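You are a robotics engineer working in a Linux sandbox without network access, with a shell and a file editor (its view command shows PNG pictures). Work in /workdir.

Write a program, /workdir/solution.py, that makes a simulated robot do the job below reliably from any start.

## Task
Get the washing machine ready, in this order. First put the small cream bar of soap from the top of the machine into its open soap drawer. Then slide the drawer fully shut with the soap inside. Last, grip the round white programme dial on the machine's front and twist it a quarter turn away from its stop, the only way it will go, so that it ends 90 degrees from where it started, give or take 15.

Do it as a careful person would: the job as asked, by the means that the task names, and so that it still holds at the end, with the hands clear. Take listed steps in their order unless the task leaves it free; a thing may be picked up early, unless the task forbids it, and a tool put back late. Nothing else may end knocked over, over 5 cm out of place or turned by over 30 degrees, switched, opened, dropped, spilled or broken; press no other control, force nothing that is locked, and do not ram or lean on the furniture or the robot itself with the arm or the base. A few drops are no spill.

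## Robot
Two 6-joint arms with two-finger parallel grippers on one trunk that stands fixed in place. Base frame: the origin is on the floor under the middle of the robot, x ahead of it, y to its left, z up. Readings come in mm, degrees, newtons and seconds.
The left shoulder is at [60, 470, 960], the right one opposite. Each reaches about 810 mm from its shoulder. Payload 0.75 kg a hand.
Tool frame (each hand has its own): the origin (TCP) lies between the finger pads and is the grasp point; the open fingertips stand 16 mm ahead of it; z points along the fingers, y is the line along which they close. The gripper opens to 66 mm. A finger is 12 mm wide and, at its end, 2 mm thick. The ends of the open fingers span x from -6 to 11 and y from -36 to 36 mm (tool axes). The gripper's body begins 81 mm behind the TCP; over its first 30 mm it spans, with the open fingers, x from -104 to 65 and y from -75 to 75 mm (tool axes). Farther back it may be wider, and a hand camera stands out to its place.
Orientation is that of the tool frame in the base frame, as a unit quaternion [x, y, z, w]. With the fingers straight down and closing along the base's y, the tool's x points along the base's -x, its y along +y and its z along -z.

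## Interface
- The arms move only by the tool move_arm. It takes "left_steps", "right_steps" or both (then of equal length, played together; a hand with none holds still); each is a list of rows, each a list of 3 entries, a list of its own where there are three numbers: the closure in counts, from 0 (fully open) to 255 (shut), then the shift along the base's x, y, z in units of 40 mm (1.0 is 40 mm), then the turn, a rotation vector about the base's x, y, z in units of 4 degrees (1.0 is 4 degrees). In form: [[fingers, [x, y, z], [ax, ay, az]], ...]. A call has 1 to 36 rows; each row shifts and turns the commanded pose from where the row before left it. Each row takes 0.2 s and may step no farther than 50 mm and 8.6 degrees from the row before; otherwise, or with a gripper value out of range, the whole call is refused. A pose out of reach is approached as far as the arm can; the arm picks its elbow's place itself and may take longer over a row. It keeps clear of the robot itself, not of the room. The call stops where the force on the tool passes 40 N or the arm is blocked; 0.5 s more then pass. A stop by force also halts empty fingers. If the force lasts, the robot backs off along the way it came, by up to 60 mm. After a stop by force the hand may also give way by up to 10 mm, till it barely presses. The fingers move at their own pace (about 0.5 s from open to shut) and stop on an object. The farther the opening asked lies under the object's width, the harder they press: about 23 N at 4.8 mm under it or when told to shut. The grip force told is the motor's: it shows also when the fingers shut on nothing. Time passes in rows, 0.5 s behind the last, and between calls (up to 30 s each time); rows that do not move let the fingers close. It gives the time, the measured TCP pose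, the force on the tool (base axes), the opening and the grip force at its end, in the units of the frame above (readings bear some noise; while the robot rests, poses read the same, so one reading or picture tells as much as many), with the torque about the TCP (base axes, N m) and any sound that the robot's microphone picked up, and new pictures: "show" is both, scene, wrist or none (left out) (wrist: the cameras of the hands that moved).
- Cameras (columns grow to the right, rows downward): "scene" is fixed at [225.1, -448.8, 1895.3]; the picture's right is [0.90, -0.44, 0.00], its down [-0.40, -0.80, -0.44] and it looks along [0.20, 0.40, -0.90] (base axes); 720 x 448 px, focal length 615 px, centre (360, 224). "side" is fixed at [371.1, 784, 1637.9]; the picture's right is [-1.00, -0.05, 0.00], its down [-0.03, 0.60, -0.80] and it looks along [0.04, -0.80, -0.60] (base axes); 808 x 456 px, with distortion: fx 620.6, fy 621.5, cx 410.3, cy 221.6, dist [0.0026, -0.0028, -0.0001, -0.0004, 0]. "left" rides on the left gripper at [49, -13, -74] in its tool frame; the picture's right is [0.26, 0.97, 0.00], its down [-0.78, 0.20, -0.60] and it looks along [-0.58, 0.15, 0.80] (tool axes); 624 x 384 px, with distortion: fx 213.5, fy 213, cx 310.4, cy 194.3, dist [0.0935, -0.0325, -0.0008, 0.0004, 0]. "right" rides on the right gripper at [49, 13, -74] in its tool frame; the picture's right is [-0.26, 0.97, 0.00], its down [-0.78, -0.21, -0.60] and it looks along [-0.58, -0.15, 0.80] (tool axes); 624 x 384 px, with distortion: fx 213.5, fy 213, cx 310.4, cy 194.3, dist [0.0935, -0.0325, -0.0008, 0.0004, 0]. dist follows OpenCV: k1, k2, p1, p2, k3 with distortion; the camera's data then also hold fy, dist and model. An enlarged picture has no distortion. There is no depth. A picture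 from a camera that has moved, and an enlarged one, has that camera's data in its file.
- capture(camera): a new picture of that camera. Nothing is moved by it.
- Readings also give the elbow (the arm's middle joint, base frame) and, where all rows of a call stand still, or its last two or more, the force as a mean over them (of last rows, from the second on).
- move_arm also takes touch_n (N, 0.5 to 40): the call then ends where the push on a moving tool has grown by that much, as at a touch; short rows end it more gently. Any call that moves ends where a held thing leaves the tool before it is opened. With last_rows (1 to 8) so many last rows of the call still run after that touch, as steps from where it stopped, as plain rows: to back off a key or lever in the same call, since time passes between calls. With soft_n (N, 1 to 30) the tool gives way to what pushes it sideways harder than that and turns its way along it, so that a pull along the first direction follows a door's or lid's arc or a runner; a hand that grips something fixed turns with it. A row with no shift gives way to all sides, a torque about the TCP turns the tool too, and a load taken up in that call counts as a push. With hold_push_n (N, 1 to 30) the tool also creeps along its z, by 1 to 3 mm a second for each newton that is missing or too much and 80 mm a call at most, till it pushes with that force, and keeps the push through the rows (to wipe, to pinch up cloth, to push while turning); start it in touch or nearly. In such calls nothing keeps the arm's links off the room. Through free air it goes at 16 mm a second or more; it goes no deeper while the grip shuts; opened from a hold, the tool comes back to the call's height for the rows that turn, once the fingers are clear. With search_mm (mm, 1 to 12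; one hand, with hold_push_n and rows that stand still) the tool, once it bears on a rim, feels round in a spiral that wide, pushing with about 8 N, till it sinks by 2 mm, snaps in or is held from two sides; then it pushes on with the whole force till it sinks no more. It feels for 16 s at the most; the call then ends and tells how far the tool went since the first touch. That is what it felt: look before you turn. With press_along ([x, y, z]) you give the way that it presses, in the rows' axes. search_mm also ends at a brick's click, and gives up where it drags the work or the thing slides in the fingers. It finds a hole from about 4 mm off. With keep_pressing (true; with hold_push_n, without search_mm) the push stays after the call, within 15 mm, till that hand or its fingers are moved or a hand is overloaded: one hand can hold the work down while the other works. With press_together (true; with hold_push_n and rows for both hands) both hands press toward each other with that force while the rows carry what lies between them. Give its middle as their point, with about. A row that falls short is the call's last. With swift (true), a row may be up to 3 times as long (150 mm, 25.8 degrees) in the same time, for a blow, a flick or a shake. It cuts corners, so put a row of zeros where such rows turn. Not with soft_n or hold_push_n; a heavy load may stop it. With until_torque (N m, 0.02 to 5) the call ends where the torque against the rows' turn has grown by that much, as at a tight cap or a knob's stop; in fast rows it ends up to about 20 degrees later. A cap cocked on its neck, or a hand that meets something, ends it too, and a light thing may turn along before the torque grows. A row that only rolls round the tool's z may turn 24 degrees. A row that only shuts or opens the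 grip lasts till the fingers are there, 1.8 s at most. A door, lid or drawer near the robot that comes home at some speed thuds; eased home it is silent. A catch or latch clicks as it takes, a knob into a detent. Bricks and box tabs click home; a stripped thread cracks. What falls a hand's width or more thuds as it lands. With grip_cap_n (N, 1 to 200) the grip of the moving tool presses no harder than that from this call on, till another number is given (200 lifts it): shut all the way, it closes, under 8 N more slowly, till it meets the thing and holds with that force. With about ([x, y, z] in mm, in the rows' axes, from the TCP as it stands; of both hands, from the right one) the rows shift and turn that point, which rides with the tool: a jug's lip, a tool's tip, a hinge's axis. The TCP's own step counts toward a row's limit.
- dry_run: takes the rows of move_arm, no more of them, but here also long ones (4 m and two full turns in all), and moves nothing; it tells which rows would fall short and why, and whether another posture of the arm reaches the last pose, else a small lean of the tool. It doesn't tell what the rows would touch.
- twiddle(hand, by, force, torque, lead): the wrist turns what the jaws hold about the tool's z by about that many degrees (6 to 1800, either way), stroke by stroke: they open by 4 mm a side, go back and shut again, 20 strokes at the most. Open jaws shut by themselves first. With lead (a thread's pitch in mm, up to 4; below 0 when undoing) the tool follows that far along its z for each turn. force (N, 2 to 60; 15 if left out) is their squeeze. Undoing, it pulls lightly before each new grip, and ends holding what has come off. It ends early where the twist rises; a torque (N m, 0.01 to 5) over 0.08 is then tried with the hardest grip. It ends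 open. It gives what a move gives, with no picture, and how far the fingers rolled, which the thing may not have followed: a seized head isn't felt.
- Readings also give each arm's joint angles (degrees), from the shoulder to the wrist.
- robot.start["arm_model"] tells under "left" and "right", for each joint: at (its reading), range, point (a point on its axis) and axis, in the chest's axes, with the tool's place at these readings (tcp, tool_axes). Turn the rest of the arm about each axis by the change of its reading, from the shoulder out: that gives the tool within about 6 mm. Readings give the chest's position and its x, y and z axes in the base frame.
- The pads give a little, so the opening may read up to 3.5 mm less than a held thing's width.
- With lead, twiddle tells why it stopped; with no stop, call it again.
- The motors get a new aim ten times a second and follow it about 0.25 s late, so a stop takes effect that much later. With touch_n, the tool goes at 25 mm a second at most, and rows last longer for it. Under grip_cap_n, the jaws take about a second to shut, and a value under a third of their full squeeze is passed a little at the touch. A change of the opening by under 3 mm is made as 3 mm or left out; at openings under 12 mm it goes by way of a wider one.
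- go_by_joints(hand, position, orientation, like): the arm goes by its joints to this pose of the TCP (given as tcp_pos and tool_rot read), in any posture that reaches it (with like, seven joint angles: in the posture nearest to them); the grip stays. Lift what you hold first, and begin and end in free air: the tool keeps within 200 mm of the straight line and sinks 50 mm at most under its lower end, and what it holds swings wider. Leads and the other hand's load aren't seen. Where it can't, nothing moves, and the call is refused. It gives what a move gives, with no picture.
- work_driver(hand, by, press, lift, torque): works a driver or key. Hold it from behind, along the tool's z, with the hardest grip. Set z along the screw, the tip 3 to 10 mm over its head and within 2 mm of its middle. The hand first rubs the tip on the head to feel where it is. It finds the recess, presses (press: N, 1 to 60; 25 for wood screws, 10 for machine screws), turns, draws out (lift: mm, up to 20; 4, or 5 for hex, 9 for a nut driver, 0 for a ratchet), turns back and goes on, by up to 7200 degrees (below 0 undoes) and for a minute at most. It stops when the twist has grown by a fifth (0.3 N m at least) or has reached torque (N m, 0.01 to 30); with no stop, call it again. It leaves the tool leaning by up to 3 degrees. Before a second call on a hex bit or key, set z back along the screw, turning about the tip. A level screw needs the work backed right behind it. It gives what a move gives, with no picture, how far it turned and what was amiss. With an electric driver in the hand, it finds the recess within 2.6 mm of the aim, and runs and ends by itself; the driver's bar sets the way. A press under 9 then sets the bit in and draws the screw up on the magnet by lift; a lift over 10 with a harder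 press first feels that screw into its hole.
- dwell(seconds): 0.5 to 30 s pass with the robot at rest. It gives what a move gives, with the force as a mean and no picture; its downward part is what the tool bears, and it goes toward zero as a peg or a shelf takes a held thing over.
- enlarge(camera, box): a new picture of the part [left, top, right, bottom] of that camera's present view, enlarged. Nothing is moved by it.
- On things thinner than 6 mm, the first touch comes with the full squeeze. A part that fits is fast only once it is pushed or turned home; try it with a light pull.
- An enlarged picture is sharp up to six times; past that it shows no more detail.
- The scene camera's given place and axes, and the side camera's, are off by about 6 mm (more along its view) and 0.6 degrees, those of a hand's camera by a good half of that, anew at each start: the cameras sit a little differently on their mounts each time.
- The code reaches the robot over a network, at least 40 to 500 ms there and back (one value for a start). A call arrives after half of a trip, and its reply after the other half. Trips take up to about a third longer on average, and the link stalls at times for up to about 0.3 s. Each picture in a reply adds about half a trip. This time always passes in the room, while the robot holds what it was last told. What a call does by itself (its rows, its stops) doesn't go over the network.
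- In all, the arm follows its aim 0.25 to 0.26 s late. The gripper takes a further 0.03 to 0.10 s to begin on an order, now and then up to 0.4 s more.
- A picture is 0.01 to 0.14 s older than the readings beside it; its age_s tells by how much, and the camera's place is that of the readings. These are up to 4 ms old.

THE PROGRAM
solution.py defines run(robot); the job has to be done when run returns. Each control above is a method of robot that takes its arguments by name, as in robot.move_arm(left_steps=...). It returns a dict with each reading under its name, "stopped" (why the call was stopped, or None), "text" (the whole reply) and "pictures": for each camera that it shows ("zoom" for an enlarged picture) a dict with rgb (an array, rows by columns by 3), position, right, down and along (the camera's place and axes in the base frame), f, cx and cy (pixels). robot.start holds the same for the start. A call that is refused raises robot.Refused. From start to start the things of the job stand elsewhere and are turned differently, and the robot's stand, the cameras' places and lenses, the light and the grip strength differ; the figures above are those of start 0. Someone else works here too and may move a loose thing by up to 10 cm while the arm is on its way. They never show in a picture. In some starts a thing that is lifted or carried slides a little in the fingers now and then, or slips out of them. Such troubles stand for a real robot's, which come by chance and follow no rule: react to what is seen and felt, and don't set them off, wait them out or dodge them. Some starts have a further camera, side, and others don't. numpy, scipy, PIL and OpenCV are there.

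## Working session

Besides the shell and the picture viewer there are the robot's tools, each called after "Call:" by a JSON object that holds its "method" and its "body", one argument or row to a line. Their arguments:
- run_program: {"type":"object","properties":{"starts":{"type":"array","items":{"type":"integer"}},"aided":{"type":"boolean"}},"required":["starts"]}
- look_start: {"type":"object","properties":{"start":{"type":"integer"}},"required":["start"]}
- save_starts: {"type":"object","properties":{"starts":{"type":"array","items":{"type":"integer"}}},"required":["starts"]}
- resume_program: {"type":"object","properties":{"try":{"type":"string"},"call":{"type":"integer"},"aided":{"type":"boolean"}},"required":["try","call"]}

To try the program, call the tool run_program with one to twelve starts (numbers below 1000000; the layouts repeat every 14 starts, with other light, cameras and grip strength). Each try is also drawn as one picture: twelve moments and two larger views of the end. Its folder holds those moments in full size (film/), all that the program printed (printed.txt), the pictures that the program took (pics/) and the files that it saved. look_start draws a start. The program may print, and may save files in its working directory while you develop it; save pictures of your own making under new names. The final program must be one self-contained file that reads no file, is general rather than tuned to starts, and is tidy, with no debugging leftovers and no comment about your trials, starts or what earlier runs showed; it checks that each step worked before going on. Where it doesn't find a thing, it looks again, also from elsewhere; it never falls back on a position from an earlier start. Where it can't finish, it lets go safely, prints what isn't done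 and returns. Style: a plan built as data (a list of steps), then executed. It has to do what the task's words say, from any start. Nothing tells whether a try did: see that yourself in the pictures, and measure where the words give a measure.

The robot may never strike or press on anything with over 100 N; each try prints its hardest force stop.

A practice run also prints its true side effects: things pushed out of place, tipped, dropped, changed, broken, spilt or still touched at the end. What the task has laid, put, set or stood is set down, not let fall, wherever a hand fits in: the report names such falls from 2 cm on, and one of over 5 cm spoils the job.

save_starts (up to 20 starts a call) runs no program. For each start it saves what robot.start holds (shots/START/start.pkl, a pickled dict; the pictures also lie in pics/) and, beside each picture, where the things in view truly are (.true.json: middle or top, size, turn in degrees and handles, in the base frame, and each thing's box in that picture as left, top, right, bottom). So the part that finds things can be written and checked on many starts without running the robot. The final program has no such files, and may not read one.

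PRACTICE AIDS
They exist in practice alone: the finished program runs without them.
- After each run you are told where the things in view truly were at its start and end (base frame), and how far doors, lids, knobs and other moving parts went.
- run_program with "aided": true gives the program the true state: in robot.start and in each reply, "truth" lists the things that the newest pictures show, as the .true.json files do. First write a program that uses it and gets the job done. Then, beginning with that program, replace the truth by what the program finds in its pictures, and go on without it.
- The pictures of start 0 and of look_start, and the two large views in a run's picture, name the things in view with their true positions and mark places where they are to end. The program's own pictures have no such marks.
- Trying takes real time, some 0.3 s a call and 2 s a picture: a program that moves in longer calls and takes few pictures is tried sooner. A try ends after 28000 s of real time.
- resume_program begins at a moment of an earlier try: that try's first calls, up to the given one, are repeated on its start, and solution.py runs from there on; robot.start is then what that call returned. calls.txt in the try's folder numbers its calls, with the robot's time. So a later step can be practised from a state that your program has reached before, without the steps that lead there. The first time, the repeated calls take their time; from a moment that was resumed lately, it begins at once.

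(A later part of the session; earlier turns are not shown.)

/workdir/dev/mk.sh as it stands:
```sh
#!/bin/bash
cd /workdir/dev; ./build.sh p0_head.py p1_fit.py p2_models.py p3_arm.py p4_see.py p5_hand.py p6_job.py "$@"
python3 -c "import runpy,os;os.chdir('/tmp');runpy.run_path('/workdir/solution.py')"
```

```bash
cd /workdir/dev && cat p1_fit.py p2_models.py
```

```text
# ---------------------------------------------------------------- geometry

def turn(degrees):
    """Rotation matrix (or matrices) of a rotation vector in degrees."""
    return Rotation.from_rotvec(np.array(degrees, float), degrees=True).as_matrix()


def turn_of(matrix):
    return Rotation.from_matrix(matrix).as_rotvec(degrees=True)


def frame(position=(0, 0, 0), axes=np.eye(3)):
    """Homogeneous pose(s) from a position and a rotation matrix."""
    position, axes = np.asarray(position, float), np.asarray(axes, float)
    pose = np.zeros(np.broadcast_shapes(position.shape[:-1], axes.shape[:-2]) + (4, 4))
    pose[..., :3, :3], pose[..., :3, 3], pose[..., 3, 3] = axes, position, 1.0
    return pose


def nudge(x):
    """Pose(s) from six numbers: a shift in mm and a rotation vector in degrees."""
    x = np.asarray(x, float)
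    return frame(x[..., :3], turn(x[..., 3:6]))


def apply(pose, points):
    return np.asarray(points, float) @ np.swapaxes(pose[..., :3, :3], -1, -2) + (
        pose[..., None, :3, 3] if np.ndim(points) > 1 else pose[..., :3, 3])


def unit(v):
    v = np.asarray(v, float)
    return v / np.maximum(np.linalg.norm(v, axis=-1, keepdims=True), 1e-9)


def wrap(angle, period=360.0):
    return (angle + period / 2) % period - period / 2


def behind_boxes(eye, points, boxes):
    """Which points are hidden from the eye by axis-aligned boxes (low, high)."""
    hidden = np.zeros(len(points), bool)
    way = points - eye
    way = np.where(np.abs(way) < 1e-9, 1e-9, way)
    for low, high in boxes:
        a, b = (np.array(low) - eye) / way, (np.array(high) - eye) / way
        enter, leave = np.minimum(a, b).max(1), np.maximum(a, b).min(1)
        hidden |= (enter < leave) & (leave > 0) & (enter < 1)
    return hidden


# ---------------------------------------------------------------- pictures

class View:
    """A picture, its lens and the pose of its camera. Its edges are those of one shade: white or blue."""

    BINS = 12

    def __init__(self, picture, shade="white", masked=None):
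        self.shade = shade
        self.picture, self.rgb = picture, np.ascontiguousarray(picture["rgb"])
        self.height, self.width = self.rgb.shape[:2]
        self.pose = frame(picture["position"], np.column_stack([picture[k] for k in ("right", "down", "along")]))
        self.focal = np.array([picture["f"], picture.get("fy", picture["f"])], float)
        self.centre = np.array([picture["cx"], picture["cy"]], float) - 0.5
        self.dist = np.array(picture.get("dist", np.zeros(5)), float)
        self.masked = np.zeros((self.height, self.width), bool) if masked is None else masked

    @cached_property
    def blue(self):
        """The same picture with edges between blue and yellow: cream stands out from white there, and shadows don't."""
        return View(self.picture, "blue", self.masked)

    def pixels(self, points):
        """Pixels of points given in the camera's frame; far outside if it can't see them."""
        xy = points[..., :2] / np.maximum(points[..., 2:], 1e-3)
        r2 = (xy ** 2).sum(-1, keepdims=True)
        if self.dist.any():
            k1, k2, p1, p2, k3 = self.dist[:5]
            x, y, s = xy[..., :1], xy[..., 1:], np.minimum(r2, 3.0)
            xy = xy * (1 + s * (k1 + s * (k2 + s * k3))) + np.concatenate(
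                [2 * p1 * x * y + p2 * (s + 2 * x * x), p1 * (s + 2 * y * y) + 2 * p2 * x * y], -1)
        return np.where((points[..., 2:] > 5) & (r2 < 9), xy * self.focal + self.centre, -1e4)

    def project(self, points, pose=None):
        return self.pixels(apply(np.linalg.inv(self.pose if pose is None else pose), points))

    def rays(self, pixels):
        """Directions in the camera's frame."""
        lens = np.array([[self.focal[0], 0, self.centre[0]], [0, self.focal[1], self.centre[1]], [0, 0, 1]])
        xy = cv2.undistortPoints(np.asarray(pixels, float).reshape(-1, 1, 2), lens, self.dist)[:, 0]
        return np.column_stack([xy, np.ones(len(xy))])

    def on_plane(self, pixels, axis, value, pose=None):
        pose = self.pose if pose is None else pose
        ways = self.rays(pixels) @ pose[:3, :3].T
        return pose[:3, 3] + ways * ((value - pose[axis, 3]) / ways[:, axis])[:, None]

    def index(self, pixels, margin=2):
        """Rows, columns and usability of pixels."""
        u, v = np.rint(pixels[..., 0]).astype(int), np.rint(pixels[..., 1]).astype(int)
        inside = (u >= margin) & (u < self.width - margin) & (v >= margin) & (v < self.height - margin)
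        u, v = np.where(inside, u, 0), np.where(inside, v, 0)
        return v, u, inside & ~self.masked[v, u]

    @cached_property
    def slope(self):
        """Gradient of the shade, in units of its noise."""
        rgb = self.rgb.astype(np.float32)
        if self.shade == "white":
            shade = cv2.GaussianBlur(np.log(rgb @ np.float32([0.15, 0.3, 0.55]) + 25), (0, 0), 0.8)
        else:
            shade = cv2.GaussianBlur(np.log(rgb + 25) @ np.float32([-0.75, -0.25, 1]), (0, 0), 1.2)
        slope = np.dstack([cv2.Scharr(shade, cv2.CV_32F, 1, 0), cv2.Scharr(shade, cv2.CV_32F, 0, 1)]) / 32
        return slope / max(float(np.percentile(np.linalg.norm(slope, axis=2), 35)), 0.0015)

    @cached_property
    def edge_distance(self):
        """For each direction, the distance to the nearest edge that runs that way."""
        gx, gy = (np.clip(self.slope[..., k] * 50, -3e4, 3e4).astype(np.int16) for k in (0, 1))
        edges = cv2.Canny(gx, gy, 130, 230, L2gradient=True) > 0
        _, labels, stats, _ = cv2.connectedComponentsWithStats(edges.astype(np.uint8))
        edges &= (stats[:, cv2.CC_STAT_AREA] >= 8)[labels] & ~self.masked
        angle = np.degrees(np.arctan2(self.slope[..., 1], self.slope[..., 0]))
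        return np.stack([
            cv2.distanceTransform((~(edges & (np.abs(wrap(angle - k * 180 / self.BINS, 180)) < 17))).astype(np.uint8),
                                  cv2.DIST_L2, 3) for k in range(self.BINS)]).clip(0, 200)


def sample(image, pixels):
    pixels = np.asarray(pixels, np.float32)
    return cv2.remap(image, pixels[..., 0], pixels[..., 1], cv2.INTER_LINEAR, borderMode=cv2.BORDER_REPLICATE)


# ---------------------------------------------------------------- fitting outlines to pictures

def line(a, b, bright=(0, 0, 0), pitch=8.0):
    """Samples of an edge. Each row: point, direction, and the side that is brighter (zero if unknown)."""
    a, b = np.array(a, float), np.array(b, float)
    count = max(2, int(round(np.linalg.norm(b - a) / pitch)))
    points = a + (b - a) * ((np.arange(count) + 0.5) / count)[:, None]
    return np.stack([points, np.tile(unit(b - a), (count, 1)), np.tile(np.array(bright, float), (count, 1))], 1)


def loop(corners, inward=0, trim=0.0, pitch=8.0):
    """Samples of a polygon's sides; inward is 1 if its inside is brighter, -1 if darker."""
    corners = np.array(corners, float)
    return np.concatenate([
        line(a + unit(b - a) * trim, b - unit(b - a) * trim, inward * unit(corners.mean(0) - (a + b) / 2), pitch)
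        for a, b in zip(corners, np.roll(corners, -1, 0))])


def ring(middle, axis, radius, inward=0, count=36):
    """Samples of a circle round one of the frame's axes."""
    angle = np.arange(count) * 2 * np.pi / count
    out = np.roll(np.column_stack([0 * angle, np.cos(angle), np.sin(angle)]), axis, 1)
    return np.stack([middle + radius * out, np.cross(np.eye(3)[axis], out), -inward * out], 1)


def trace(view, outline, poses):
    """Pixels and image normals of an outline for pose(s) of it in the camera's frame."""
    here = view.pixels(apply(poses, outline[:, 0]))
    way = unit(view.pixels(apply(poses, outline[:, 0] + 0.5 * outline[:, 1])) - here)
    return here, np.stack([-way[..., 1], way[..., 0]], -1)


def resemblance(view, outline, poses, reach):
    """How near the outline lies to edges of its own direction, from 0 to 1, for each pose."""
    here, normal = trace(view, outline, poses)
    v, u, usable = view.index(here)
    bins = np.rint(np.arctan2(normal[..., 1], normal[..., 0]) / np.pi * view.BINS).astype(int) % view.BINS
    near = np.exp(-0.5 * (view.edge_distance[bins, v, u] / reach) ** 2)
    return np.where(usable, near, 0.3).mean(-1)


def match(view, outline, pose, reach):
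    """For each sample, the nearest good edge across it: pixel, normal and weight."""
    here, normal = trace(view, outline, pose)
    side = ((view.pixels(apply(pose, outline[:, 0] + 0.5 * outline[:, 2])) - here) * normal).sum(1)
    steps = np.arange(-reach - 1, reach + 1.01, 0.5)
    probes = here[:, None] + normal[:, None] * steps[:, None]
    slope = sample(view.slope, probes)
    across = (slope * normal[:, None]).sum(2)
    across = np.where((np.abs(side) > 1e-6)[:, None], across * np.sign(side)[:, None], np.abs(across))
    before, peak, after = across[:, :-2], across[:, 1:-1], across[:, 2:]
    good = (peak >= before) & (peak > after) & (peak > 2.2) & (peak > 0.85 * np.linalg.norm(slope[:, 1:-1], axis=2))
    good &= view.index(probes[:, 1:-1])[2]
    strength = np.where(good, np.abs(peak) / (np.abs(peak) + 6), 0)
    rows, best = np.arange(len(here)), (strength * np.exp(-0.5 * (steps[1:-1] / (0.7 * reach)) ** 2)).argmax(1)
    a, b, c = before[rows, best], peak[rows, best], after[rows, best]
    offset = steps[1:-1][best] + 0.25 * np.clip((a - c) / np.minimum(a - 2 * b + c, -1e-6), -1, 1)
    return here + normal * offset[:, None], normal, strength[rows, best]


class Fit(NamedTuple):
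    x: np.ndarray
    pose: np.ndarray
    support: float
    count: int
    merit: float


def settle(view, outline_for, pose_of, x, spread, reaches):
    """Draws an outline onto the edges near it. pose_of(x) is its pose in the camera's frame; x ~ N(0, spread)."""
    x, spread = np.array(x, float), np.array(spread, float)
    outline = outline_for(pose_of(x))
    if len(outline) < 6:
        return Fit(x, pose_of(x), 0.0, 0, -np.inf)
    probes = np.vstack([np.zeros(len(x)), np.diag(spread * 1e-3)])
    for reach in reaches:
        edge, normal, weight = match(view, outline, pose_of(x), reach)
        for _ in range(3):
            miss = ((view.pixels(apply(pose_of(x + probes), outline[:, 0])) - edge) * normal).sum(-1)
            slopes = (miss[1:] - miss[0]).T * 1e3
            firm = 0.5 * weight / (1 + (miss[0] / max(0.35 * reach, 0.8)) ** 2) ** 2
            x = x - spread * np.linalg.solve(slopes.T @ (slopes * firm[:, None]) + np.eye(len(x)),
                                             slopes.T @ (miss[0] * firm) + x / spread)
    pose = pose_of(x)
    outline = outline_for(pose)
    if len(outline) < 6:
        return Fit(x, pose, 0.0, 0, -np.inf)
    here = trace(view, outline, pose)[0]
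    edge, _, weight = match(view, outline, pose, reaches[-1])
    usable = view.index(here)[2]
    hits = (usable * (weight > 0) * np.exp(-(((edge - here) ** 2).sum(1) / reaches[-1] ** 2))).sum()
    merit = hits - 0.3 * usable.sum() - 0.5 * ((x / spread) ** 2).sum()
    return Fit(x, pose, hits / max(usable.sum(), 1), int(usable.sum()), merit)


def search(view, outline_for, pose_of, spread, reach, groups=None, tries=8, fine=1.5):
    """The best fit of an outline: rough guesses are ranked, and the best few are settled.

    The guesses come in groups, each of which shows the camera about the same outline."""
    spread = np.array(spread, float)
    if groups is None:
        groups = [np.vstack([0 * spread, np.random.default_rng(0).normal(size=(3000, len(spread))) * spread])]
    scores = []
    for guesses in groups:
        outline = outline_for(pose_of(guesses.mean(0)))
        outline = outline[::max(1, len(outline) // 130)]
        for part in np.array_split(guesses, 1 + len(guesses) // 2000):
            scores.append(resemblance(view, outline, pose_of(part), 0.6 * reach) if len(outline) else np.zeros(len(part)))
    reaches = np.r_[np.geomspace(max(reach, fine), fine, 6), fine]
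    best = np.concatenate(groups)[np.argsort(-np.concatenate(scores))[:tries]]
    return max((settle(view, outline_for, pose_of, guess, spread, reaches) for guess in best), key=lambda fit: fit.merit)


# ---------------------------------------------------------------- shapes
# Machine frame: origin on the floor under the dial's pivot, x into the machine, y to the left, z up (mm).

TOP_Z, TOP_DEPTH, TOP_Y = 850.0, 590.0, (-304.5, 295.0)
RIM_Z, FLOOR_Z = 816.0, 741.0
TRAY_WALLS = ((94.7, 98.5, 816.3), (135.8, 139.4, 814.5), (179.7, 183.3, 814.5), (265.7, 269.5, 816.3))
WIDE_BAY_Y = (TRAY_WALLS[2][1], TRAY_WALLS[3][0])
PANEL_Y, PANEL_Z, PANEL_THICK, TRAY_FRONT = (79.5, 289.3), (733.3, 824.3), 18.2, 22.3
HANDLE_Y, HANDLE_Z, HANDLE_OUT = (124.3, 245.8), 767.0, 26.6
DIAL_Z, DIAL_OUT, DIAL_RADIUS = 776.0, 21.0, 20.5
SOAP_HALF = np.array([37.5, 24.0, 10.0])
CUP_RADIUS, CUP_HEIGHT = 37.0, 110.0
FULL_GAP = 66.0


def drawer_front_outline(slide):
    front, back, low, high = -slide, PANEL_THICK - slide, *PANEL_Z
    (right, left), lip = PANEL_Y, -slide - HANDLE_OUT
    parts = [line([front, right + 6, high], [front, left - 6, high], (1, 0, 0)),
             line([back, right + 6, high], [back, left - 6, high], (-1, 0, 0)),
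             line([front, right + 6, low], [front, left - 6, low], (0, 0, 1), 12),
             line([lip, HANDLE_Y[0] + 3, HANDLE_Z], [lip, HANDLE_Y[1] - 3, HANDLE_Z], (1, 0, 0), 5),
             line([front, HANDLE_Y[0] + 3, HANDLE_Z], [front, HANDLE_Y[1] - 3, HANDLE_Z], (-1, 0, 0), 5)]
    for y, handle_y, inward in zip(PANEL_Y, HANDLE_Y, (1, -1)):
        parts += [line([front + 4, y, high], [back - 4, y, high], (0, inward, 0), 3),
                  line([front, y, high - 8], [front, y, low + 8]), line([back, y, high - 8], [back, y, low + 8]),
                  line([lip + 3, handle_y, HANDLE_Z], [front - 3, handle_y, HANDLE_Z], (0, inward, 0), 5)]
    if slide > 50:
        wall = TRAY_FRONT - slide
        parts.append(line([wall, TRAY_WALLS[0][0] + 12, RIM_Z], [wall, TRAY_WALLS[3][1] - 12, RIM_Z], (-1, 0, 0)))
    return np.concatenate(parts)


def tray_outline(slide):
    """The tray's long walls, which look the same wherever the drawer stands."""
    if slide < 50:
        return np.zeros((0, 3, 3))
    return np.concatenate([line([TRAY_FRONT - slide + 12, y, z], [15, y, z], (0, inward, 0))
                           for a, b, z in TRAY_WALLS for y, inward in ((a, 1), (b, -1))])


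def dial_outline():
    return ring([-DIAL_OUT, 0, DIAL_Z], 0, DIAL_RADIUS, -1)


def body_outline():
    (right, left), z = TOP_Y, TOP_Z - 1.7
    display = [[-0.7, y, h] for y, h in ((-279, 781.7), (-130.6, 781.7), (-130.6, 811.6), (-279, 811.6))]
    return np.concatenate([
        line([0.8, right + 8, z], [0.8, left - 8, z], pitch=12),
        line([8, left, z], [TOP_DEPTH - 8, left, z], (0, -1, 0), 20),
        line([8, right, z], [TOP_DEPTH - 8, right, z], (0, 1, 0), 20),
        line([TOP_DEPTH, right + 8, z], [TOP_DEPTH, left - 8, z], (-1, 0, 0), 30),
        line([-0.7, 73.2, 733], [-0.7, 73.2, 819]), loop(display, -1, 2), dial_outline()])


def fixed_outline(slide):
    return np.concatenate([body_outline(), tray_outline(slide)])


def machine_boxes(slide):
    """The machine's solid parts, a little shrunk, for telling what is hidden."""
    boxes = [([2.3, TOP_Y[0] + 1.5, 830], [TOP_DEPTH - 1.5, TOP_Y[1] - 1.5, TOP_Z - 2.2]),
             ([3.3, TOP_Y[0] + 2.5, 0], [TOP_DEPTH - 2.5, 72, 830]),
             ([0.6 - slide, PANEL_Y[0] + 0.6, PANEL_Z[0] + 0.6], [PANEL_THICK - 0.6 - slide, PANEL_Y[1] - 0.6, PANEL_Z[1] - 0.6]),
             ([0.6 - slide - HANDLE_OUT, HANDLE_Y[0] + 0.6, HANDLE_Z - 20], [-slide, HANDLE_Y[1] - 0.6, HANDLE_Z - 0.6]),
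             ([TRAY_FRONT - slide, TRAY_WALLS[0][0], FLOOR_Z - 3], [30, TRAY_WALLS[3][1], FLOOR_Z - 0.6]),
             ([0.6 - DIAL_OUT, -17, DIAL_Z - 17], [0, 17, DIAL_Z + 17])]
    return boxes + [([TRAY_FRONT - slide, a + 0.3, FLOOR_Z], [30, b - 0.3, z - 0.6]) for a, b, z in TRAY_WALLS]


def machine_in_view(slide, outline=None):
    """A function that gives the samples of the machine that a camera can see."""
    outline = np.concatenate([fixed_outline(slide), drawer_front_outline(slide)]) if outline is None else outline
    boxes = machine_boxes(slide)
    return lambda pose: outline[~behind_boxes(np.linalg.inv(pose)[:3, 3], outline[:, 0], boxes)]


def soap_silhouette(pose):
    """Samples of the soap's silhouette, for its pose in the camera's frame."""
    eye, parts, inset = np.linalg.inv(pose)[:3, 3], [], SOAP_HALF - 0.5
    for along in range(3):
        i, j = (along + 1) % 3, (along + 2) % 3
        for si in (-1, 1):
            for sj in (-1, 1):
                if (si * eye[i] > SOAP_HALF[i]) != (sj * eye[j] > SOAP_HALF[j]):
                    outward, half = np.zeros(3), np.zeros(3)
                    outward[[i, j]], half[along] = (si, sj), SOAP_HALF[along] - 3.5
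                    middle = outward * inset
                    foreshortened = np.linalg.norm(np.cross(unit(half), unit(middle - eye)))
                    parts.append(line(middle - half, middle + half, unit(outward), 2.5 / max(foreshortened, 0.1)))
    return np.concatenate(parts) if parts else np.zeros((0, 3, 3))


def soap_corners():
    return np.array([[x, y, z] for x in (-1, 1) for y in (-1, 1) for z in (-1, 1)]) * SOAP_HALF


def finger_outline(gap):
    """Edges of both fingers that the hand's camera sees against the background (tool frame)."""
    parts, half = [], gap / 2 + 0.6
    for s in (1, -1):
        tip, shoulder = np.array([8.0, s * (half + 2.4), 16]), np.array([18.1, s * (half + 22.8), -33])
        pad, root = np.array([-1.9, s * half, 16]), np.array([-25.5, s * (half + 6.4), -50])
        parts += [line(tip + 0.03 * (shoulder - tip), tip + 0.55 * (shoulder - tip), (1, 0.5 * s, 0), 2),
                  line(pad + 0.04 * (root - pad), pad + 0.8 * (root - pad), (-0.1, -s, 0), 3),
                  line([7, s * half, 16], pad + [1, 0, 0], (0, -s, 0.5), 1.3)]
    return np.concatenate(parts)


def cover(view, points, *pixels):
    """The pixels inside the hull of some points, given in the camera's frame, and of further pixels."""
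    points[:, 2] = np.maximum(points[:, 2], 0.36 * np.linalg.norm(points[:, :2], axis=1))
    mask = np.zeros((view.height, view.width), np.uint8)
    cv2.fillConvexPoly(mask, cv2.convexHull(np.vstack([view.pixels(points), *pixels]).astype(np.int32)), 1)
    return cv2.dilate(mask, np.ones((5, 5), np.uint8)) > 0


def finger_mask(view, mount, gap):
    """The pixels that the fingers may cover."""
    corners = np.array([(10, -1, 17), (10, 4, 17), (-3, -1, 17), (-3, 4, 17), (22, 1, -33), (22, 25, -33), (-20, 1, -33),
                        (-20, 25, -33), (22, 3, -45), (22, 28, -45), (-27, 3, -58), (0, 28, -58)]) + [0, gap / 2, 0]
    return np.any([cover(view, apply(np.linalg.inv(mount), corners * [1, side, 1]), [column, view.height])
                   for side, column in ((1, view.width), (-1, 0))], 0)


# Balls that hold the hand and what it grips: x, y, z and radius (tool frame).
HAND_BALLS = np.array([(3, 33, 5, 13), (3, -33, 5, 13), (0, 42, -42, 26), (0, -42, -42, 26), (0, 56, -98, 28),
                       (0, -56, -98, 28), (0, 0, -100, 42), (-82, 0, -103, 36), (46, 10, -90, 28), (0, 0, -150, 46),
                       (0, 0, -200, 52), (-10, 0, 15, 30), (-32, 0, 36, 30)], float)


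def clearance(pose, obstacles):
    """The least distance between the hand and the things that stand on the machine."""
    if not len(obstacles):
        return np.inf
    balls = apply(pose, HAND_BALLS[:, :3])
    beside = np.linalg.norm(balls[:, None, :2] - obstacles[:, :2], axis=2) - obstacles[:, 2]
    above = np.maximum(balls[:, 2:] - TOP_Z - CUP_HEIGHT - 10, 0)
    return float((np.hypot(np.maximum(beside, 0), above) - HAND_BALLS[:, 3:]).min())
```

```bash
cd /workdir/dev && cat p4_see.py p5_hand.py dev_log.py dev_job.py lg.sh show.py harness.py t12.py; ls /workdir /workdir/*/ | head -80
```

```text
# ---------------------------------------------------------------- finding things

def grid(*axes):
    return np.stack(np.meshgrid(*axes, indexing="ij"), -1).reshape(-1, len(axes))


def on_floor(x):
    """Pose(s) from x, y and a heading."""
    x = np.asarray(x, float)
    return frame(x * [1, 1, 0], turn(x[..., 2:] * [0, 0, 1]))


def find_machine(view, tilt=0.6):
    """The machine's place in the base frame and the camera's pose in the machine's frame, or None."""
    middle, spread = np.array([530.0, -170, 0]), [150, 150, 3, 6, 6, 9, tilt, tilt, tilt]

    def pose_of(x):
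        return np.linalg.inv(view.pose @ nudge(x[..., 3:])) @ on_floor(middle + x[..., :3])

    guesses = grid(np.arange(-160, 161, 8), np.arange(-240, 241, 8), np.arange(-12, 13, 3), *[[0]] * 6)
    fits = [search(view, machine_in_view(slide), pose_of, spread, 6, [guesses], tries=4) for slide in (170, 130)]
    fit = max(fits, key=lambda fit: fit.merit)
    if fit.support < 0.35 or fit.count < 80:
        return None
    return on_floor(middle + fit.x[:3]), np.linalg.inv(fit.pose)


def find_slide(view, camera):
    """How far the drawer stands out, and the share of its front's outline that was seen there."""
    pose, best = np.linalg.inv(camera), (0.0, None, 0.0)
    for slide in np.arange(0, 205, 1.0):
        outline = machine_in_view(slide, drawer_front_outline(slide))(pose)
        if len(outline) >= 10:
            here = trace(view, outline, pose)[0]
            edge, _, weight = match(view, outline, pose, 2)
            usable = view.index(here)[2]
            hits = (usable * weight * np.exp(-((edge - here) ** 2).sum(1) / 2)).sum()
            best = max(best, (hits, slide, hits / max(usable.sum(), 1)), key=lambda found: found[0])
    return best[1:]


def on_top(view, camera):
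    """The pixels that lie well within the machine's top."""
    small = grid(np.arange(1.5, view.height + 2, 4), np.arange(1.5, view.width + 2, 4))[:, ::-1]
    points = view.on_plane(small, 2, TOP_Z, camera)
    inside = ((points[:, :2] > [3, TOP_Y[0] + 3]) & (points[:, :2] < [TOP_DEPTH - 40, TOP_Y[1] - 3])).all(1)
    inside &= (points - camera[:3, 3]) @ camera[:3, 2] > 0
    inside = cv2.erode(inside.reshape(len(np.unique(small[:, 1])), -1).astype(np.uint8), np.ones((3, 3), np.uint8))
    return np.kron(inside, np.ones((4, 4), np.uint8))[:view.height, :view.width] > 0


class TopMap:
    """The machine's top as seen from above, made from one picture."""

    CELL = 2.0

    def __init__(self, view, camera, height):
        xs, ys = np.arange(6, TOP_DEPTH - 60, self.CELL), np.arange(TOP_Y[0] + 6, TOP_Y[1] - 6, self.CELL)
        self.points = grid(xs, ys, [TOP_Z + height]).reshape(len(xs), len(ys), 3)
        pixels = view.project(self.points.reshape(-1, 3), camera).reshape(len(xs), len(ys), 2)
        rows, columns, self.seen = view.index(pixels)
        self.seen &= on_top(view, camera)[rows, columns]
        self.colour = np.log(sample(view.rgb, pixels).astype(np.float32) + 8)
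        self.edges = sample(np.linalg.norm(view.slope, axis=2), pixels)
        if self.seen.any():
            self.colour -= np.percentile(self.colour[self.seen], 60, axis=0)
        self.vivid = self.seen & (np.ptp(self.colour, axis=2) > 0.42)
        self.dark = self.seen & (self.colour.max(2) < -0.75)

    def grown(self, mask, by):
        return cv2.distanceTransform((~mask).astype(np.uint8), cv2.DIST_L2, 3) <= by / self.CELL


def find_obstacles(view, camera):
    """Coloured things that stand on the machine: x, y and radius of each. A cup's rim tells its place closely."""
    top, found = TopMap(view, camera, 5), []
    vivid = cv2.morphologyEx(top.vivid.astype(np.uint8), cv2.MORPH_CLOSE, np.ones((5, 5), np.uint8))
    count, labels = cv2.connectedComponents(cv2.morphologyEx(vivid, cv2.MORPH_OPEN, np.ones((5, 5), np.uint8)))
    for label in range(1, count):
        points = top.points[labels == label][:, :2]
        if len(points) * top.CELL ** 2 < 900:
            continue
        away = unit(points.mean(0) - camera[:2, 3])
        depth = points @ away
        foot = points[depth < depth.min() + 60].mean(0)
        rim = search(view, lambda pose: ring([*foot, TOP_Z + CUP_HEIGHT], 2, CUP_RADIUS, -1),
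                     lambda x: np.linalg.inv(camera) @ frame(x), [15, 15, 2], 4)
        is_cup = rim.support > 0.55 and rim.count > 16 and np.linalg.norm(rim.x) < 34
        found.append([*(foot + rim.x[:2]), CUP_RADIUS + 2] if is_cup else [*foot, 52.0])
    return np.array(found).reshape(-1, 3)


def soap_spots(view, camera, most=3):
    """Places on the top where something pale with fine detail lies, the likeliest first."""
    top = TopMap(view, camera, 12)
    plain = top.seen & ~top.grown(top.vivid, 16) & ~top.grown(top.dark, 8)
    reach = np.linalg.norm(top.points - camera[:3, 3], axis=2)
    plain &= reach ** 2 < 5 * view.focal[0] * (camera[2, 3] - TOP_Z)
    detail = cv2.GaussianBlur(np.where(plain, np.clip(top.edges - 3, 0, 10), 0).astype(np.float32), (0, 0), 20 / top.CELL)
    spots = []
    while len(spots) < most and detail.max() > 0.25:
        spots.append(top.points[np.unravel_index(detail.argmax(), detail.shape)][:2])
        detail[np.linalg.norm(top.points[..., :2] - spots[-1], axis=2) < 60] = 0
    return spots


def soap_at(x):
    return frame([0, 0, TOP_Z + SOAP_HALF[2]]) @ on_floor(x)


def fit_soap(view, camera_of, spot, doubt, around=40.0):
    """Fits the soap near a spot on the top: the fit and the soap's pose.

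    camera_of(change) is the camera's pose; its height and tilt may change by about the doubt (mm, degrees)."""
    def change_of(x):
        return np.concatenate([0 * x[..., :2], x[..., 3:], 0 * x[..., :1]], -1)

    def pose_of(x):
        return np.linalg.inv(camera_of(change_of(x))) @ soap_at(x[..., :3] + [*spot, 0])

    steps = np.linspace(-around, around, 25)
    groups = [grid(steps, steps, [heading], [0], [0], [0]) for heading in np.arange(-90, 90, 7.5)]
    scale = view.focal[0] / np.linalg.norm(pose_of(np.zeros(6))[:3, 3])
    fit = search(view.blue, soap_silhouette, pose_of, [60, 60, 500, doubt[0], doubt[1], doubt[1]], max(3.0, 5 * scale),
                 groups, tries=12)
    return fit._replace(x=change_of(fit.x)), soap_at(fit.x[:3] + [*spot, 0])


def cream_in_drawer(view, camera, slide):
    """The area (square mm, at the rim's height) of the largest patch that is yellower than the tray along its length."""
    xs, ys = np.arange(TRAY_FRONT - slide + 20, -8, 1.0), np.arange(TRAY_WALLS[0][1] + 2, TRAY_WALLS[3][0] - 2, 1.0)
    if len(xs) < 60:
        return 0
    pixels = view.project(grid(xs, ys, [RIM_Z]), camera).reshape(len(xs), len(ys), 2)
    seen = view.index(pixels)[2]
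    yellow = cv2.GaussianBlur(np.log(sample(view.rgb, pixels).astype(np.float32) + 25) @ np.float32([0.75, 0.25, -1]), (0, 0), 1.2)
    plain = np.percentile(np.where(seen, yellow, 9), 20, axis=0)
    cream = cv2.morphologyEx((seen & (yellow - plain > 0.075)).astype(np.uint8), cv2.MORPH_OPEN, np.ones((9, 9), np.uint8))
    return int(cv2.connectedComponentsWithStats(cream)[2][1:, cv2.CC_STAT_AREA].max(initial=0))


def read_dial(view, camera):
    """The angle of the dial's red pointer, clockwise from the top, or None."""
    fit = search(view, lambda pose: dial_outline(), lambda x: np.linalg.inv(camera) @ frame(x), [0.7, 1.5, 1.5], 4)
    angles, radii = np.radians(np.arange(0, 360, 2.0))[:, None], np.arange(9, 17.5, 1.0)
    points = np.stack([0 * angles * radii - DIAL_OUT, -np.sin(angles) * radii, DIAL_Z + np.cos(angles) * radii], -1)
    pixels = view.pixels(apply(fit.pose, points.reshape(-1, 3))).reshape(len(angles), -1, 2)
    red = np.log(sample(view.rgb, pixels).astype(np.float32) + 15) @ np.float32([1, -1, 0])
    ridge = np.where(view.index(pixels)[2], red - np.maximum(np.roll(red, 9, 0), np.roll(red, -9, 0)), 0).mean(1)
    best = int(ridge.argmax())
    if ridge[best] < 0.08:
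        return None
    near = np.arange(-5, 6)
    return float(wrap(2 * (best + np.average(near, weights=np.maximum(ridge[(best + near) % len(ridge)], 0)))))


# ---------------------------------------------------------------- the hand, in the machine's frame

def back(pose, by):
    """A pose drawn back along its fingers."""
    return pose @ frame([0, 0, -by])


def raised(pose, by):
    return frame([0, 0, by]) @ pose


class Hand:
    """The working hand. Its camera tells how its true pose differs from the one that is read."""

    def __init__(self, robot, arm, machine):
        self.robot, self.arm, self.machine = robot, arm, machine
        self.error = np.zeros(6)
        self.given_mount = np.linalg.inv(Arm(robot, arm.side).read_pose) @ View(robot.start["pictures"][arm.side]).pose
        self.mount, self.mount_fits = self.given_mount, []

    def true(self, read, error=None):
        error = self.error if error is None else error
        read = np.linalg.inv(self.machine) @ read
        return frame(read[:3, 3] + error[..., :3], turn(error[..., 3:]) @ read[:3, :3])

    def as_read(self, pose):
        return self.machine @ frame(pose[:3, 3] - self.error[:3], turn(-self.error[3:]) @ pose[:3, :3])

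    @property
    def pose(self):
        return self.true(self.arm.read_pose)

    def camera(self, view, change=np.zeros(6)):
        return self.true(view.pose @ np.linalg.inv(self.given_mount), self.error + change) @ self.mount

    def look(self):
        """A picture from the hand's camera, with the fingers masked."""
        view = View(self.robot.capture(camera=self.arm.side)["pictures"][self.arm.side])
        if len(self.mount_fits) < 4 and self.arm.gap > FULL_GAP - 3:
            self.calibrate(View(view.picture))
        view.masked = finger_mask(view, self.mount, self.arm.gap)
        return view

    def calibrate(self, view):
        """Finds the camera's true place on the hand from the fingers' outline."""
        outline = finger_outline(self.arm.gap)
        self.mount_fits.append(search(view, lambda pose: outline, lambda x: np.linalg.inv(self.given_mount @ nudge(x)),
                                      [3, 3, 6, 0.2, 0.2, 0.2], 8, tries=10))
        self.mount = np.linalg.inv(max(self.mount_fits, key=lambda fit: fit.merit).pose)

    def locate(self, view, slide, shift=7.0, tilt=2.5, outline=None):
        """Corrects the hand's pose by the machine's edges in a picture. Tells whether they were found."""
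        fit = search(view, machine_in_view(slide, outline), lambda x: np.linalg.inv(self.camera(view, x)),
                     [shift] * 3 + [tilt] * 3, 14)
        found = fit.support > 0.42 and fit.count > 40
        if found:
            self.error = self.error + fit.x
        return found

    def posture(self, pose):
        return self.arm.posture(self.as_read(pose))

    def stretch(self, pose):
        return self.arm.stretch(self.as_read(pose))

    def route(self, poses):
        """The poses that the hand passes on its way through these."""
        postures = [self.arm.joints] + [self.posture(pose) for pose in poses]
        if any(posture is None for posture in postures):
            raise Trouble("a pose is out of the arm's reach")
        return [self.true(self.arm.chain(a + share * (b - a))[0])
                for a, b in zip(postures, postures[1:]) for share in np.linspace(0.1, 1, 10)]

    def drive(self, poses, speed, **options):
        postures = [self.posture(pose) for pose in poses]
        if any(posture is None for posture in postures):
            raise Trouble("a pose is out of the arm's reach")
        return self.arm.drive(postures, speed, **options)

    def go(self, pose, speed=120.0, within=8.0):
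        """Goes to a pose in free air, and corrects until the readings are within so many mm of it."""
        stops = 0
        for _ in range(5):
            stopped = self.drive([pose], speed)
            far, turned = apart(self.pose, pose)
            if far <= within and turned <= max(2.0, 0.6 * within):
                return
            stops += bool(stopped)
            speed = min(speed, 60.0) if stopped or far < 40 else speed
            if stops == 3:
                break
        if far > max(12.0, 2 * within) or turned > 10:
            raise Trouble(f"the hand stays {far:.0f} mm short of its place ({stopped or 'not stopped'})")


import pickle as _pk
np.set_printoptions(precision=1,suppress=True,linewidth=220)
_F=open('dev.txt','w');_LOG=[];_S={}
def note(*a): print(*a,file=_F,flush=True)
def _truth(r):
    if r.get('truth'):
        for t in r['truth']: _S[t['name'].split()[-1]]=t
def _wrap(cls,name,after):
    f=getattr(cls,name)
    def g(self,*a,**k):
        r=f(self,*a,**k);after(self,r,*a,**k);return r
    setattr(cls,name,g)
def _look(h,v,*a,**k):
    import inspect
    tag='/'.join(f.function for f in inspect.stack()[2:4])
    _LOG.append(dict(tag=tag,pic=v.picture,masked=v.masked,camera=h.camera(v),hand=h.pose,mount=h.mount,gap=h.arm.gap,error=h.error.copy(),q=h.arm.joints,J=h.arm.chain(h.arm.joints)[1],machine=h.machine,given=h.given_mount,truth={k:v for k,v in _S.items() if k!='fit'}))
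    _pk.dump(_LOG,open('log.pkl','wb'));note('look',len(_LOG)-1,tag,'hand',h.pose[:3,3],'gap',h.arm.gap,'mount',(h.mount-h.given_mount)[:3,3])
_wrap(Hand,'look',_look)
def _loc(h,r,v,slide,*a,**k):
    note('  locate',r,h.error,'sup %.2f n %d'%(_S['fit'].support,_S['fit'].count))
    _LOG[-1].update(camera_after=h.camera(v),slide=slide,error_after=h.error.copy(),support=_S['fit'].support,count=_S['fit'].count);_save()
def _save(): _pk.dump(_LOG,open('log.pkl','wb'))
_wrap(Hand,'locate',_loc)
def _drv(h,r,poses,speed,**k):
    A=h.arm;note('  drive',poses[-1][:3,3],'err',h.pose[:3,3]-poses[-1][:3,3],'%.1f deg'%apart(h.pose,poses[-1])[1],'q',A.joints.round(),'F',A.reading('ft_force').round(),'st %.0f'%h.stretch(poses[-1]),'t',A.reply['clock'],(r or '')[:90],[f'{k}: {v}' for k,v in A.reply.items() if 'sound' in k or 'hear' in k] or '')
_wrap(Hand,'drive',_drv)
_wrap(Arm,'send',lambda A,r,*a,**k:_truth(r))
_search=search
def search(*a,**k):
    _S['fit']=_search(*a,**k);return _S['fit']

def _soapnote():
    t=_S.get('soap');return (np.array(t['centre'])-_S['O'],wrap(t['yaw']+90,180),t['tilt']) if t and 'O' in _S else ''
def _spot(j,r,view,*a,**k):
    f=_S['fit'];note('  spot',None if r is None else (r[0][:2,3],turn_of(r[0][:3,:3])[2].round(1),r[1][2:5]),'lastfit %.2f n %d'%(f.support,f.count),'true',_soapnote())
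    if r is not None and _LOG and _LOG[-1]['pic'] is view.picture: _LOG[-1].update(soap=r[0],camera_after=j.hand.camera(view,r[1]));_save()
_wrap(Job,'spot_soap',_spot)
def _ct(j,r,soap):
    t,e=r;b=j.bearing(e[:,3]);note('  touch',t.kind,'pitch %.0f'%np.degrees(np.arccos(-t.pose[2,2])),'skew %.0f'%np.degrees(np.arctan2(t.pose[1,2],t.pose[0,2])),'d %.0f rel %.0f'%(b[1],wrap(turn_of(e[:3,:3])[2]-b[0])),'st %.0f'%j.hand.stretch(e@t.pose),'room %.0f'%clearance(e@t.pose,j.obstacles))
_wrap(Job,'choose_touch',_ct)
def _past(j,r,*a):
    note('  hold',j.hold[:3,3],'sup %.2f'%_S['fit'].support,'ang %.1f'%np.degrees(np.arccos(j.hold[2,0])),'soap est',(j.hand.pose@j.hold)[:3,3],'true',_soapnote());_LOG[-1].update(soap=j.hand.pose@j.hold);_save()
_wrap(Job,'see_hold',_past)
_wrap(Job,'grip_on',lambda j,r,*a:note('  grip',r[:3,3],'ang %.1f'%np.degrees(np.arccos(r[2,0])),'gap',j.arm.gap,j.arm.reading('grip_force')))
_wrap(Job,'see_drawer',lambda j,r,*a:(note('  drawer',r,j.slide,'true',_S.get('drawer',{}).get('now'),_soapnote()),_LOG[-1].update(slide=j.slide),_save()))
def _fn(name,after):
    f=globals()[name]
    def g(*a,**k):
        r=f(*a,**k);after(r,*a,**k);return r
    globals()[name]=g
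_fn('find_slide',lambda r,*a:note('  find_slide',r))
_fn('cream_in_drawer',lambda r,*a:note('  cream',r))
_fn('read_dial',lambda r,*a:note('  dial',r,'true',_S.get('dial',{}).get('now')))
_fn('find_obstacles',lambda r,*a:note('  obstacles',r.round().tolist()))
def _sent(A,r,rows,**k):
    extra={k:v for k,v in r.items() if not k.startswith(('left_','right_','chest')) and k not in('text','pictures','clock','truth','stops so far','stopped') and 'allow a turn' not in k and v}
    if extra: note('    reply',str(extra)[:300])
_wrap(Arm,'send',_sent)
_wrap(Arm,'press',lambda A,r,d,n,rows:note('  press',n,'tcp',A.read_pose[:3,3],'F',A.reading('ft_force'),'t',A.reply['clock']))
_attempt=attempt
def attempt(job,name,act):
    note('==',name);r=_attempt(job,name,act)
    if not r: note('== FAILED',name)
    return r
_print=print
def print(*a,**k):
    _print(*a,**k)
    if 'file' not in k: _print('PRINT',*a,file=_F,flush=True)
_run=run
def run(robot):
    _truth(robot.start)
    if 'drawer' in _S:_S['O']=np.array(_S['drawer']['handles'][0])+[194,-185,-751]
    cap=robot.capture
    def capture(**k):
        r=cap(**k);_truth(r);return r
    robot.capture=capture
    _run(robot)
#!/bin/bash
grep -v "reply {\"[a-z]* joints allow a turn about the tool's z of\": [^,]*, [^,]*\(, 'stops so far.*\)\?}$" /workdir/runs/$1/dev.txt | sed 's/array//g; s/np.float64//g; s/  */ /g; s/\[ /[/g; s/\. / /g' | cut -c1-${2:-170}
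exec(open('/workdir/dev/lib.py').read())
import sys,pickle
def entries(r): return pickle.load(open(f'/workdir/runs/{r}/log.pkl','rb'))
def viewof(e):
    v=View(e['pic']);v.masked=e['masked'];return v
if __name__=='__main__':
    ims=[]
    for a in sys.argv[2:]:
        r,_,idx=a.partition(':');L=entries(r)
        for i in (map(int,idx.split(',')) if idx else range(len(L))):
            e=L[i];v=viewof(e);im=v.rgb.copy()
            cs,_=cv2.findContours(v.masked.astype(np.uint8),cv2.RETR_LIST,cv2.CHAIN_APPROX_NONE);cv2.drawContours(im,cs,-1,(0,200,255),1)
            cam=e.get('camera_after',e['camera']);P=np.linalg.inv(cam)
            draw(v,machine_in_view(e.get('slide',170))(P),P,img=im)
            if 'soap' in e: draw(v,soap_silhouette(P@e['soap']),P@e['soap'],(0,160,0),img=im)
            cv2.putText(im,f"{r} {i}",(4,14),0,.45,(0,0,255),1);ims.append(im)
    montage(ims,3,'/tmp/m.png',float(sys.argv[1]))
for _f in ('p0_head.py','p1_fit.py','p2_models.py','p3_arm.py','p4_see.py','p5_hand.py','p6_job.py'): exec(open('/workdir/dev/'+_f).read())
from data import *
np.set_printoptions(precision=1,suppress=True,linewidth=200)
class R: pass
def mkjob(s):
    st,T,O=start(s);r=R();r.start=st;j=Job(r);j.hand=Hand(r,j.arm,frame(O));j.slide=170
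    j.obstacles=np.array([[*(np.array(t['centre'])-O)[:2],39] for k,t in T.items() if k=='cup']).reshape(-1,3)
    if s%14==9: j.obstacles=np.array([[159,105,39.]])
    soap=np.r_[(np.array(T['soap']['centre'])-O)[:2],wrap(T['soap']['yaw']+90,180)]
    return j,soap,O
exec(open('harness.py').read())
from collections import Counter
rng=np.random.default_rng(1);tot=Counter()
for s in range(14):
    j,soap,O=mkjob(s);c=Counter();bad=[]
    def kind(x):
        try: return j.choose_touch(soap_at(x))[0].kind
        except Trouble: return 'none'
    k0=kind(soap)
    n=0
    while n<40:
        a=rng.uniform(0,2*np.pi);x=soap+np.r_[rng.uniform(55,100)*np.array([np.cos(a),np.sin(a)]),rng.uniform(-15,15)]
        if x[0]<45 or (len(j.obstacles) and np.linalg.norm(j.obstacles[:,:2]-x[:2],axis=1).min()<95): continue
        n+=1;k=kind(x);c[k]+=1
        w=x[:2]-(j.arm.shoulder-O)[:2]
        if k=='none': bad.append((int(np.linalg.norm(w)),int(wrap(x[2]-np.degrees(np.arctan2(w[1],w[0])),180))))
    w=soap[:2]-(j.arm.shoulder-O)[:2]
    print(s,soap,'d %.0f rel %.0f'%(np.linalg.norm(w),wrap(soap[2]-np.degrees(np.arctan2(w[1],w[0])),180)),k0,dict(c),bad);tot+=c
print(tot)
/workdir:
dev
pics
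runs
shots
solution.py
start0

/workdir/dev/:
FP.json
FX.pkl
MP.json
X.pkl
base.py
build.sh
calib.py
cams.pkl
data.py
dev_job.py
dev_log.py
harness.py
ims.pkl
lg.sh
lib.py
mk.sh
p0_head.py
p1_fit.py
p2_models.py
p3_arm.py
p4_see.py
p5_hand.py
p6_job.py
scenecams.pkl
show.py
t1.py
t10.py
t11.py
t12.py
t13.py
t14.py
t2.py
t3.py
t4.py
t5.py
t6.py
t7.py
t8.py
t9.py
util.py
x1.py
x2.py
x3.py

/workdir/pics/:
a.png
b.png
m0.png
m12.png
m18.png
m6.png

/workdir/runs/:
002_start4
003_start4
004_start0
004_start2
004_start4
005_start0
006_start4
007_start0
007_start2
008_start0
008_start2
009_start0
009_start2
010_start2
010_start4
011_start1
011_start3
011_start5
```

```bash
cd /workdir/dev && ./mk.sh dev_log.py dev_job.py && wc ../solution.py
```

```text
 1365  7854 67415 ../solution.py
```

Call:
{"method": "run_program", "body": {
  "starts": [1,0,8,9],
  "aided": true
}}

```text
start 1: the program ran to its end; ended at 184 s after 73 calls; force stops 0; side effects: none; picture: runs/013_start1/film.png
truly, at the start (base frame, mm): guest soap middle [726.0, -195.0, 860.0], turned 82.0 degrees; washing machine soap drawer middle [387.0, 15.0, 770.0], slid to 170.0 (shut 0.0, open 200.0); washing machine program dial middle [466.0, -165.0, 776.0], turned to 0.0 degrees (shut 0.0, open 315.0); washing machine power button middle [474.0, -320.0, 760.0], slid to -0.0 (shut 0.0, open 2.0); washing machine start button middle [474.0, -425.0, 760.0], slid to -0.0 (shut 0.0, open 2.0); washing powder cup middle [635.0, 81.0, 905.0], turned -90.0 degrees
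truly, at the end (base frame, mm): guest soap middle [568.0, 59.0, 751.0], turned 3.0 degrees; washing machine soap drawer middle [557.0, 15.0, 770.0], slid to -0.0 (shut 0.0, open 200.0); washing machine program dial middle [466.0, -165.0, 776.0], turned to 90.4 degrees (shut 0.0, open 315.0); washing machine power button middle [474.0, -320.0, 760.0], slid to -0.0 (shut 0.0, open 2.0); washing machine start button middle [474.0, -425.0, 760.0], slid to -0.0 (shut 0.0, open 2.0); washing powder cup middle [635.0, 81.0, 905.0], turned -90.0 degrees
truly, parts that move: washing machine soap drawer slides from 0 (shut) to 200 (open) mm: 170 at the start, -0 to 170 on the way, -0 at the end; washing machine program dial turns from 0 (shut) to 315 (open) degrees: 0 at the start, 0 to 91 on the way, 90.4 at the end; washing machine power button slides from 0 (shut) to 2 (open) mm: -0 at the start, -0 to -0 on the way, -0 at the end; washing machine start button slides from 0 (shut) to 2 (open) mm: -0 at the start, -0 to -0 on the way, -0 at the end; washing machine door turns from 0 (shut) to 130 (open) degrees: 0 at the start, 0 to 0 on the way, 0 at the end
The soap is in the drawer, the drawer is shut and the dial is turned.

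start 0: the program ran to its end; ended at 149 s after 64 calls; force stops 0; side effects: none; picture: runs/013_start0/film.png
truly, at the start (base frame, mm): guest soap middle [683.0, -202.0, 860.0], turned 152.0 degrees; washing machine soap drawer middle [437.0, 16.0, 770.0], slid to 170.0 (shut 0.0, open 200.0); washing machine program dial middle [516.0, -165.0, 776.0], turned to 0.0 degrees (shut 0.0, open 315.0); washing powder cup middle [685.0, 52.0, 905.0], turned -90.0 degrees
truly, at the end (base frame, mm): guest soap middle [619.0, 58.0, 751.0], turned 0.0 degrees; washing machine soap drawer middle [607.0, 16.0, 770.0], slid to -0.0 (shut 0.0, open 200.0); washing machine program dial middle [516.0, -165.0, 776.0], turned to 90.3 degrees (shut 0.0, open 315.0); washing machine power button middle [524.0, -320.0, 760.0], slid to -0.0 (shut 0.0, open 2.0); washing machine start button middle [524.0, -425.0, 760.0], slid to -0.0 (shut 0.0, open 2.0); washing powder cup middle [685.0, 52.0, 905.0], turned -90.0 degrees
truly, parts that move: washing machine soap drawer slides from 0 (shut) to 200 (open) mm: 170 at the start, -0 to 173.4 on the way, -0 at the end; washing machine program dial turns from 0 (shut) to 315 (open) degrees: 0 at the start, 0 to 90.3 on the way, 90.3 at the end; washing machine power button slides from 0 (shut) to 2 (open) mm: -0 at the start, -0 to -0 on the way, -0 at the end; washing machine start button slides from 0 (shut) to 2 (open) mm: -0 at the start, -0 to -0 on the way, -0 at the end; washing machine door turns from 0 (shut) to 130 (open) degrees: 0 at the start, 0 to 0 on the way, 0 at the end
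The soap is in the drawer, the drawer is shut and the dial is turned.

start 8: the program ran to its end; ended at 156 s after 62 calls; force stops 0; side effects: none; picture: runs/013_start8/film.png
truly, at the start (base frame, mm): guest soap middle [623.0, -332.0, 860.0], turned -16.0 degrees; washing machine soap drawer middle [387.0, 16.0, 770.0], slid to 170.0 (shut 0.0, open 200.0); washing machine program dial middle [466.0, -165.0, 776.0], turned to 0.0 degrees (shut 0.0, open 315.0); washing machine power button middle [474.0, -320.0, 760.0], slid to -0.0 (shut 0.0, open 2.0); washing powder cup middle [635.0, -63.0, 905.0], turned -90.0 degrees; washing machine start button middle [474.0, -425.0, 760.0], slid to -0.0 (shut 0.0, open 2.0)
truly, at the end (base frame, mm): guest soap middle [573.0, 60.0, 751.0], turned 179.0 degrees; washing machine soap drawer middle [557.0, 16.0, 770.0], slid to -0.0 (shut 0.0, open 200.0); washing machine program dial middle [466.0, -165.0, 776.0], turned to 90.4 degrees (shut 0.0, open 315.0); washing machine power button middle [474.0, -320.0, 760.0], slid to -0.0 (shut 0.0, open 2.0); washing powder cup middle [635.0, -63.0, 905.0], turned -90.0 degrees; washing machine start button middle [474.0, -425.0, 760.0], slid to -0.0 (shut 0.0, open 2.0)
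truly, parts that move: washing machine soap drawer slides from 0 (shut) to 200 (open) mm: 170 at the start, -0 to 172.4 on the way, -0 at the end; washing machine program dial turns from 0 (shut) to 315 (open) degrees: 0 at the start, 0 to 90.4 on the way, 90.4 at the end; washing machine power button slides from 0 (shut) to 2 (open) mm: -0 at the start, -0 to -0 on the way, -0 at the end; washing machine start button slides from 0 (shut) to 2 (open) mm: -0 at the start, -0 to -0 on the way, -0 at the end; washing machine door turns from 0 (shut) to 130 (open) degrees: 0 at the start, 0 to 0 on the way, 0 at the end
The soap is in the drawer, the drawer is shut and the dial is turned.

start 9: the program ran to its end; ended at 178 s after 69 calls; force stops 0; side effects: none; picture: runs/013_start9/film.png
truly, at the start (base frame, mm): guest soap middle [643.0, -168.0, 860.0], turned 143.0 degrees; washing machine soap drawer middle [437.0, 15.0, 770.0], slid to 170.0 (shut 0.0, open 200.0); washing machine program dial middle [516.0, -165.0, 776.0], turned to 0.0 degrees (shut 0.0, open 315.0); washing machine power button middle [524.0, -320.0, 760.0], slid to -0.0 (shut 0.0, open 2.0)
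truly, at the end (base frame, mm): guest soap middle [618.0, 59.0, 751.0], turned 0.0 degrees; washing machine soap drawer middle [607.0, 15.0, 770.0], slid to -0.0 (shut 0.0, open 200.0); washing machine program dial middle [516.0, -165.0, 776.0], turned to 90.5 degrees (shut 0.0, open 315.0); washing machine power button middle [524.0, -320.0, 760.0], slid to -0.0 (shut 0.0, open 2.0); washing powder cup middle [685.0, -59.0, 905.0], turned -90.0 degrees; washing machine start button middle [524.0, -425.0, 760.0], slid to -0.0 (shut 0.0, open 2.0)
truly, parts that move: washing machine soap drawer slides from 0 (shut) to 200 (open) mm: 170 at the start, -0 to 170 on the way, -0 at the end; washing machine program dial turns from 0 (shut) to 315 (open) degrees: 0 at the start, 0 to 91 on the way, 90.5 at the end; washing machine power button slides from 0 (shut) to 2 (open) mm: -0 at the start, -0 to -0 on the way, -0 at the end; washing machine start button slides from 0 (shut) to 2 (open) mm: -0 at the start, -0 to -0 on the way, -0 at the end; washing machine door turns from 0 (shut) to 130 (open) degrees: 0 at the start, 0 to 0 on the way, 0 at the end
take the soap: the soap is no longer seen where it lay
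The soap is in the drawer, the drawer is shut and the dial is turned.
```

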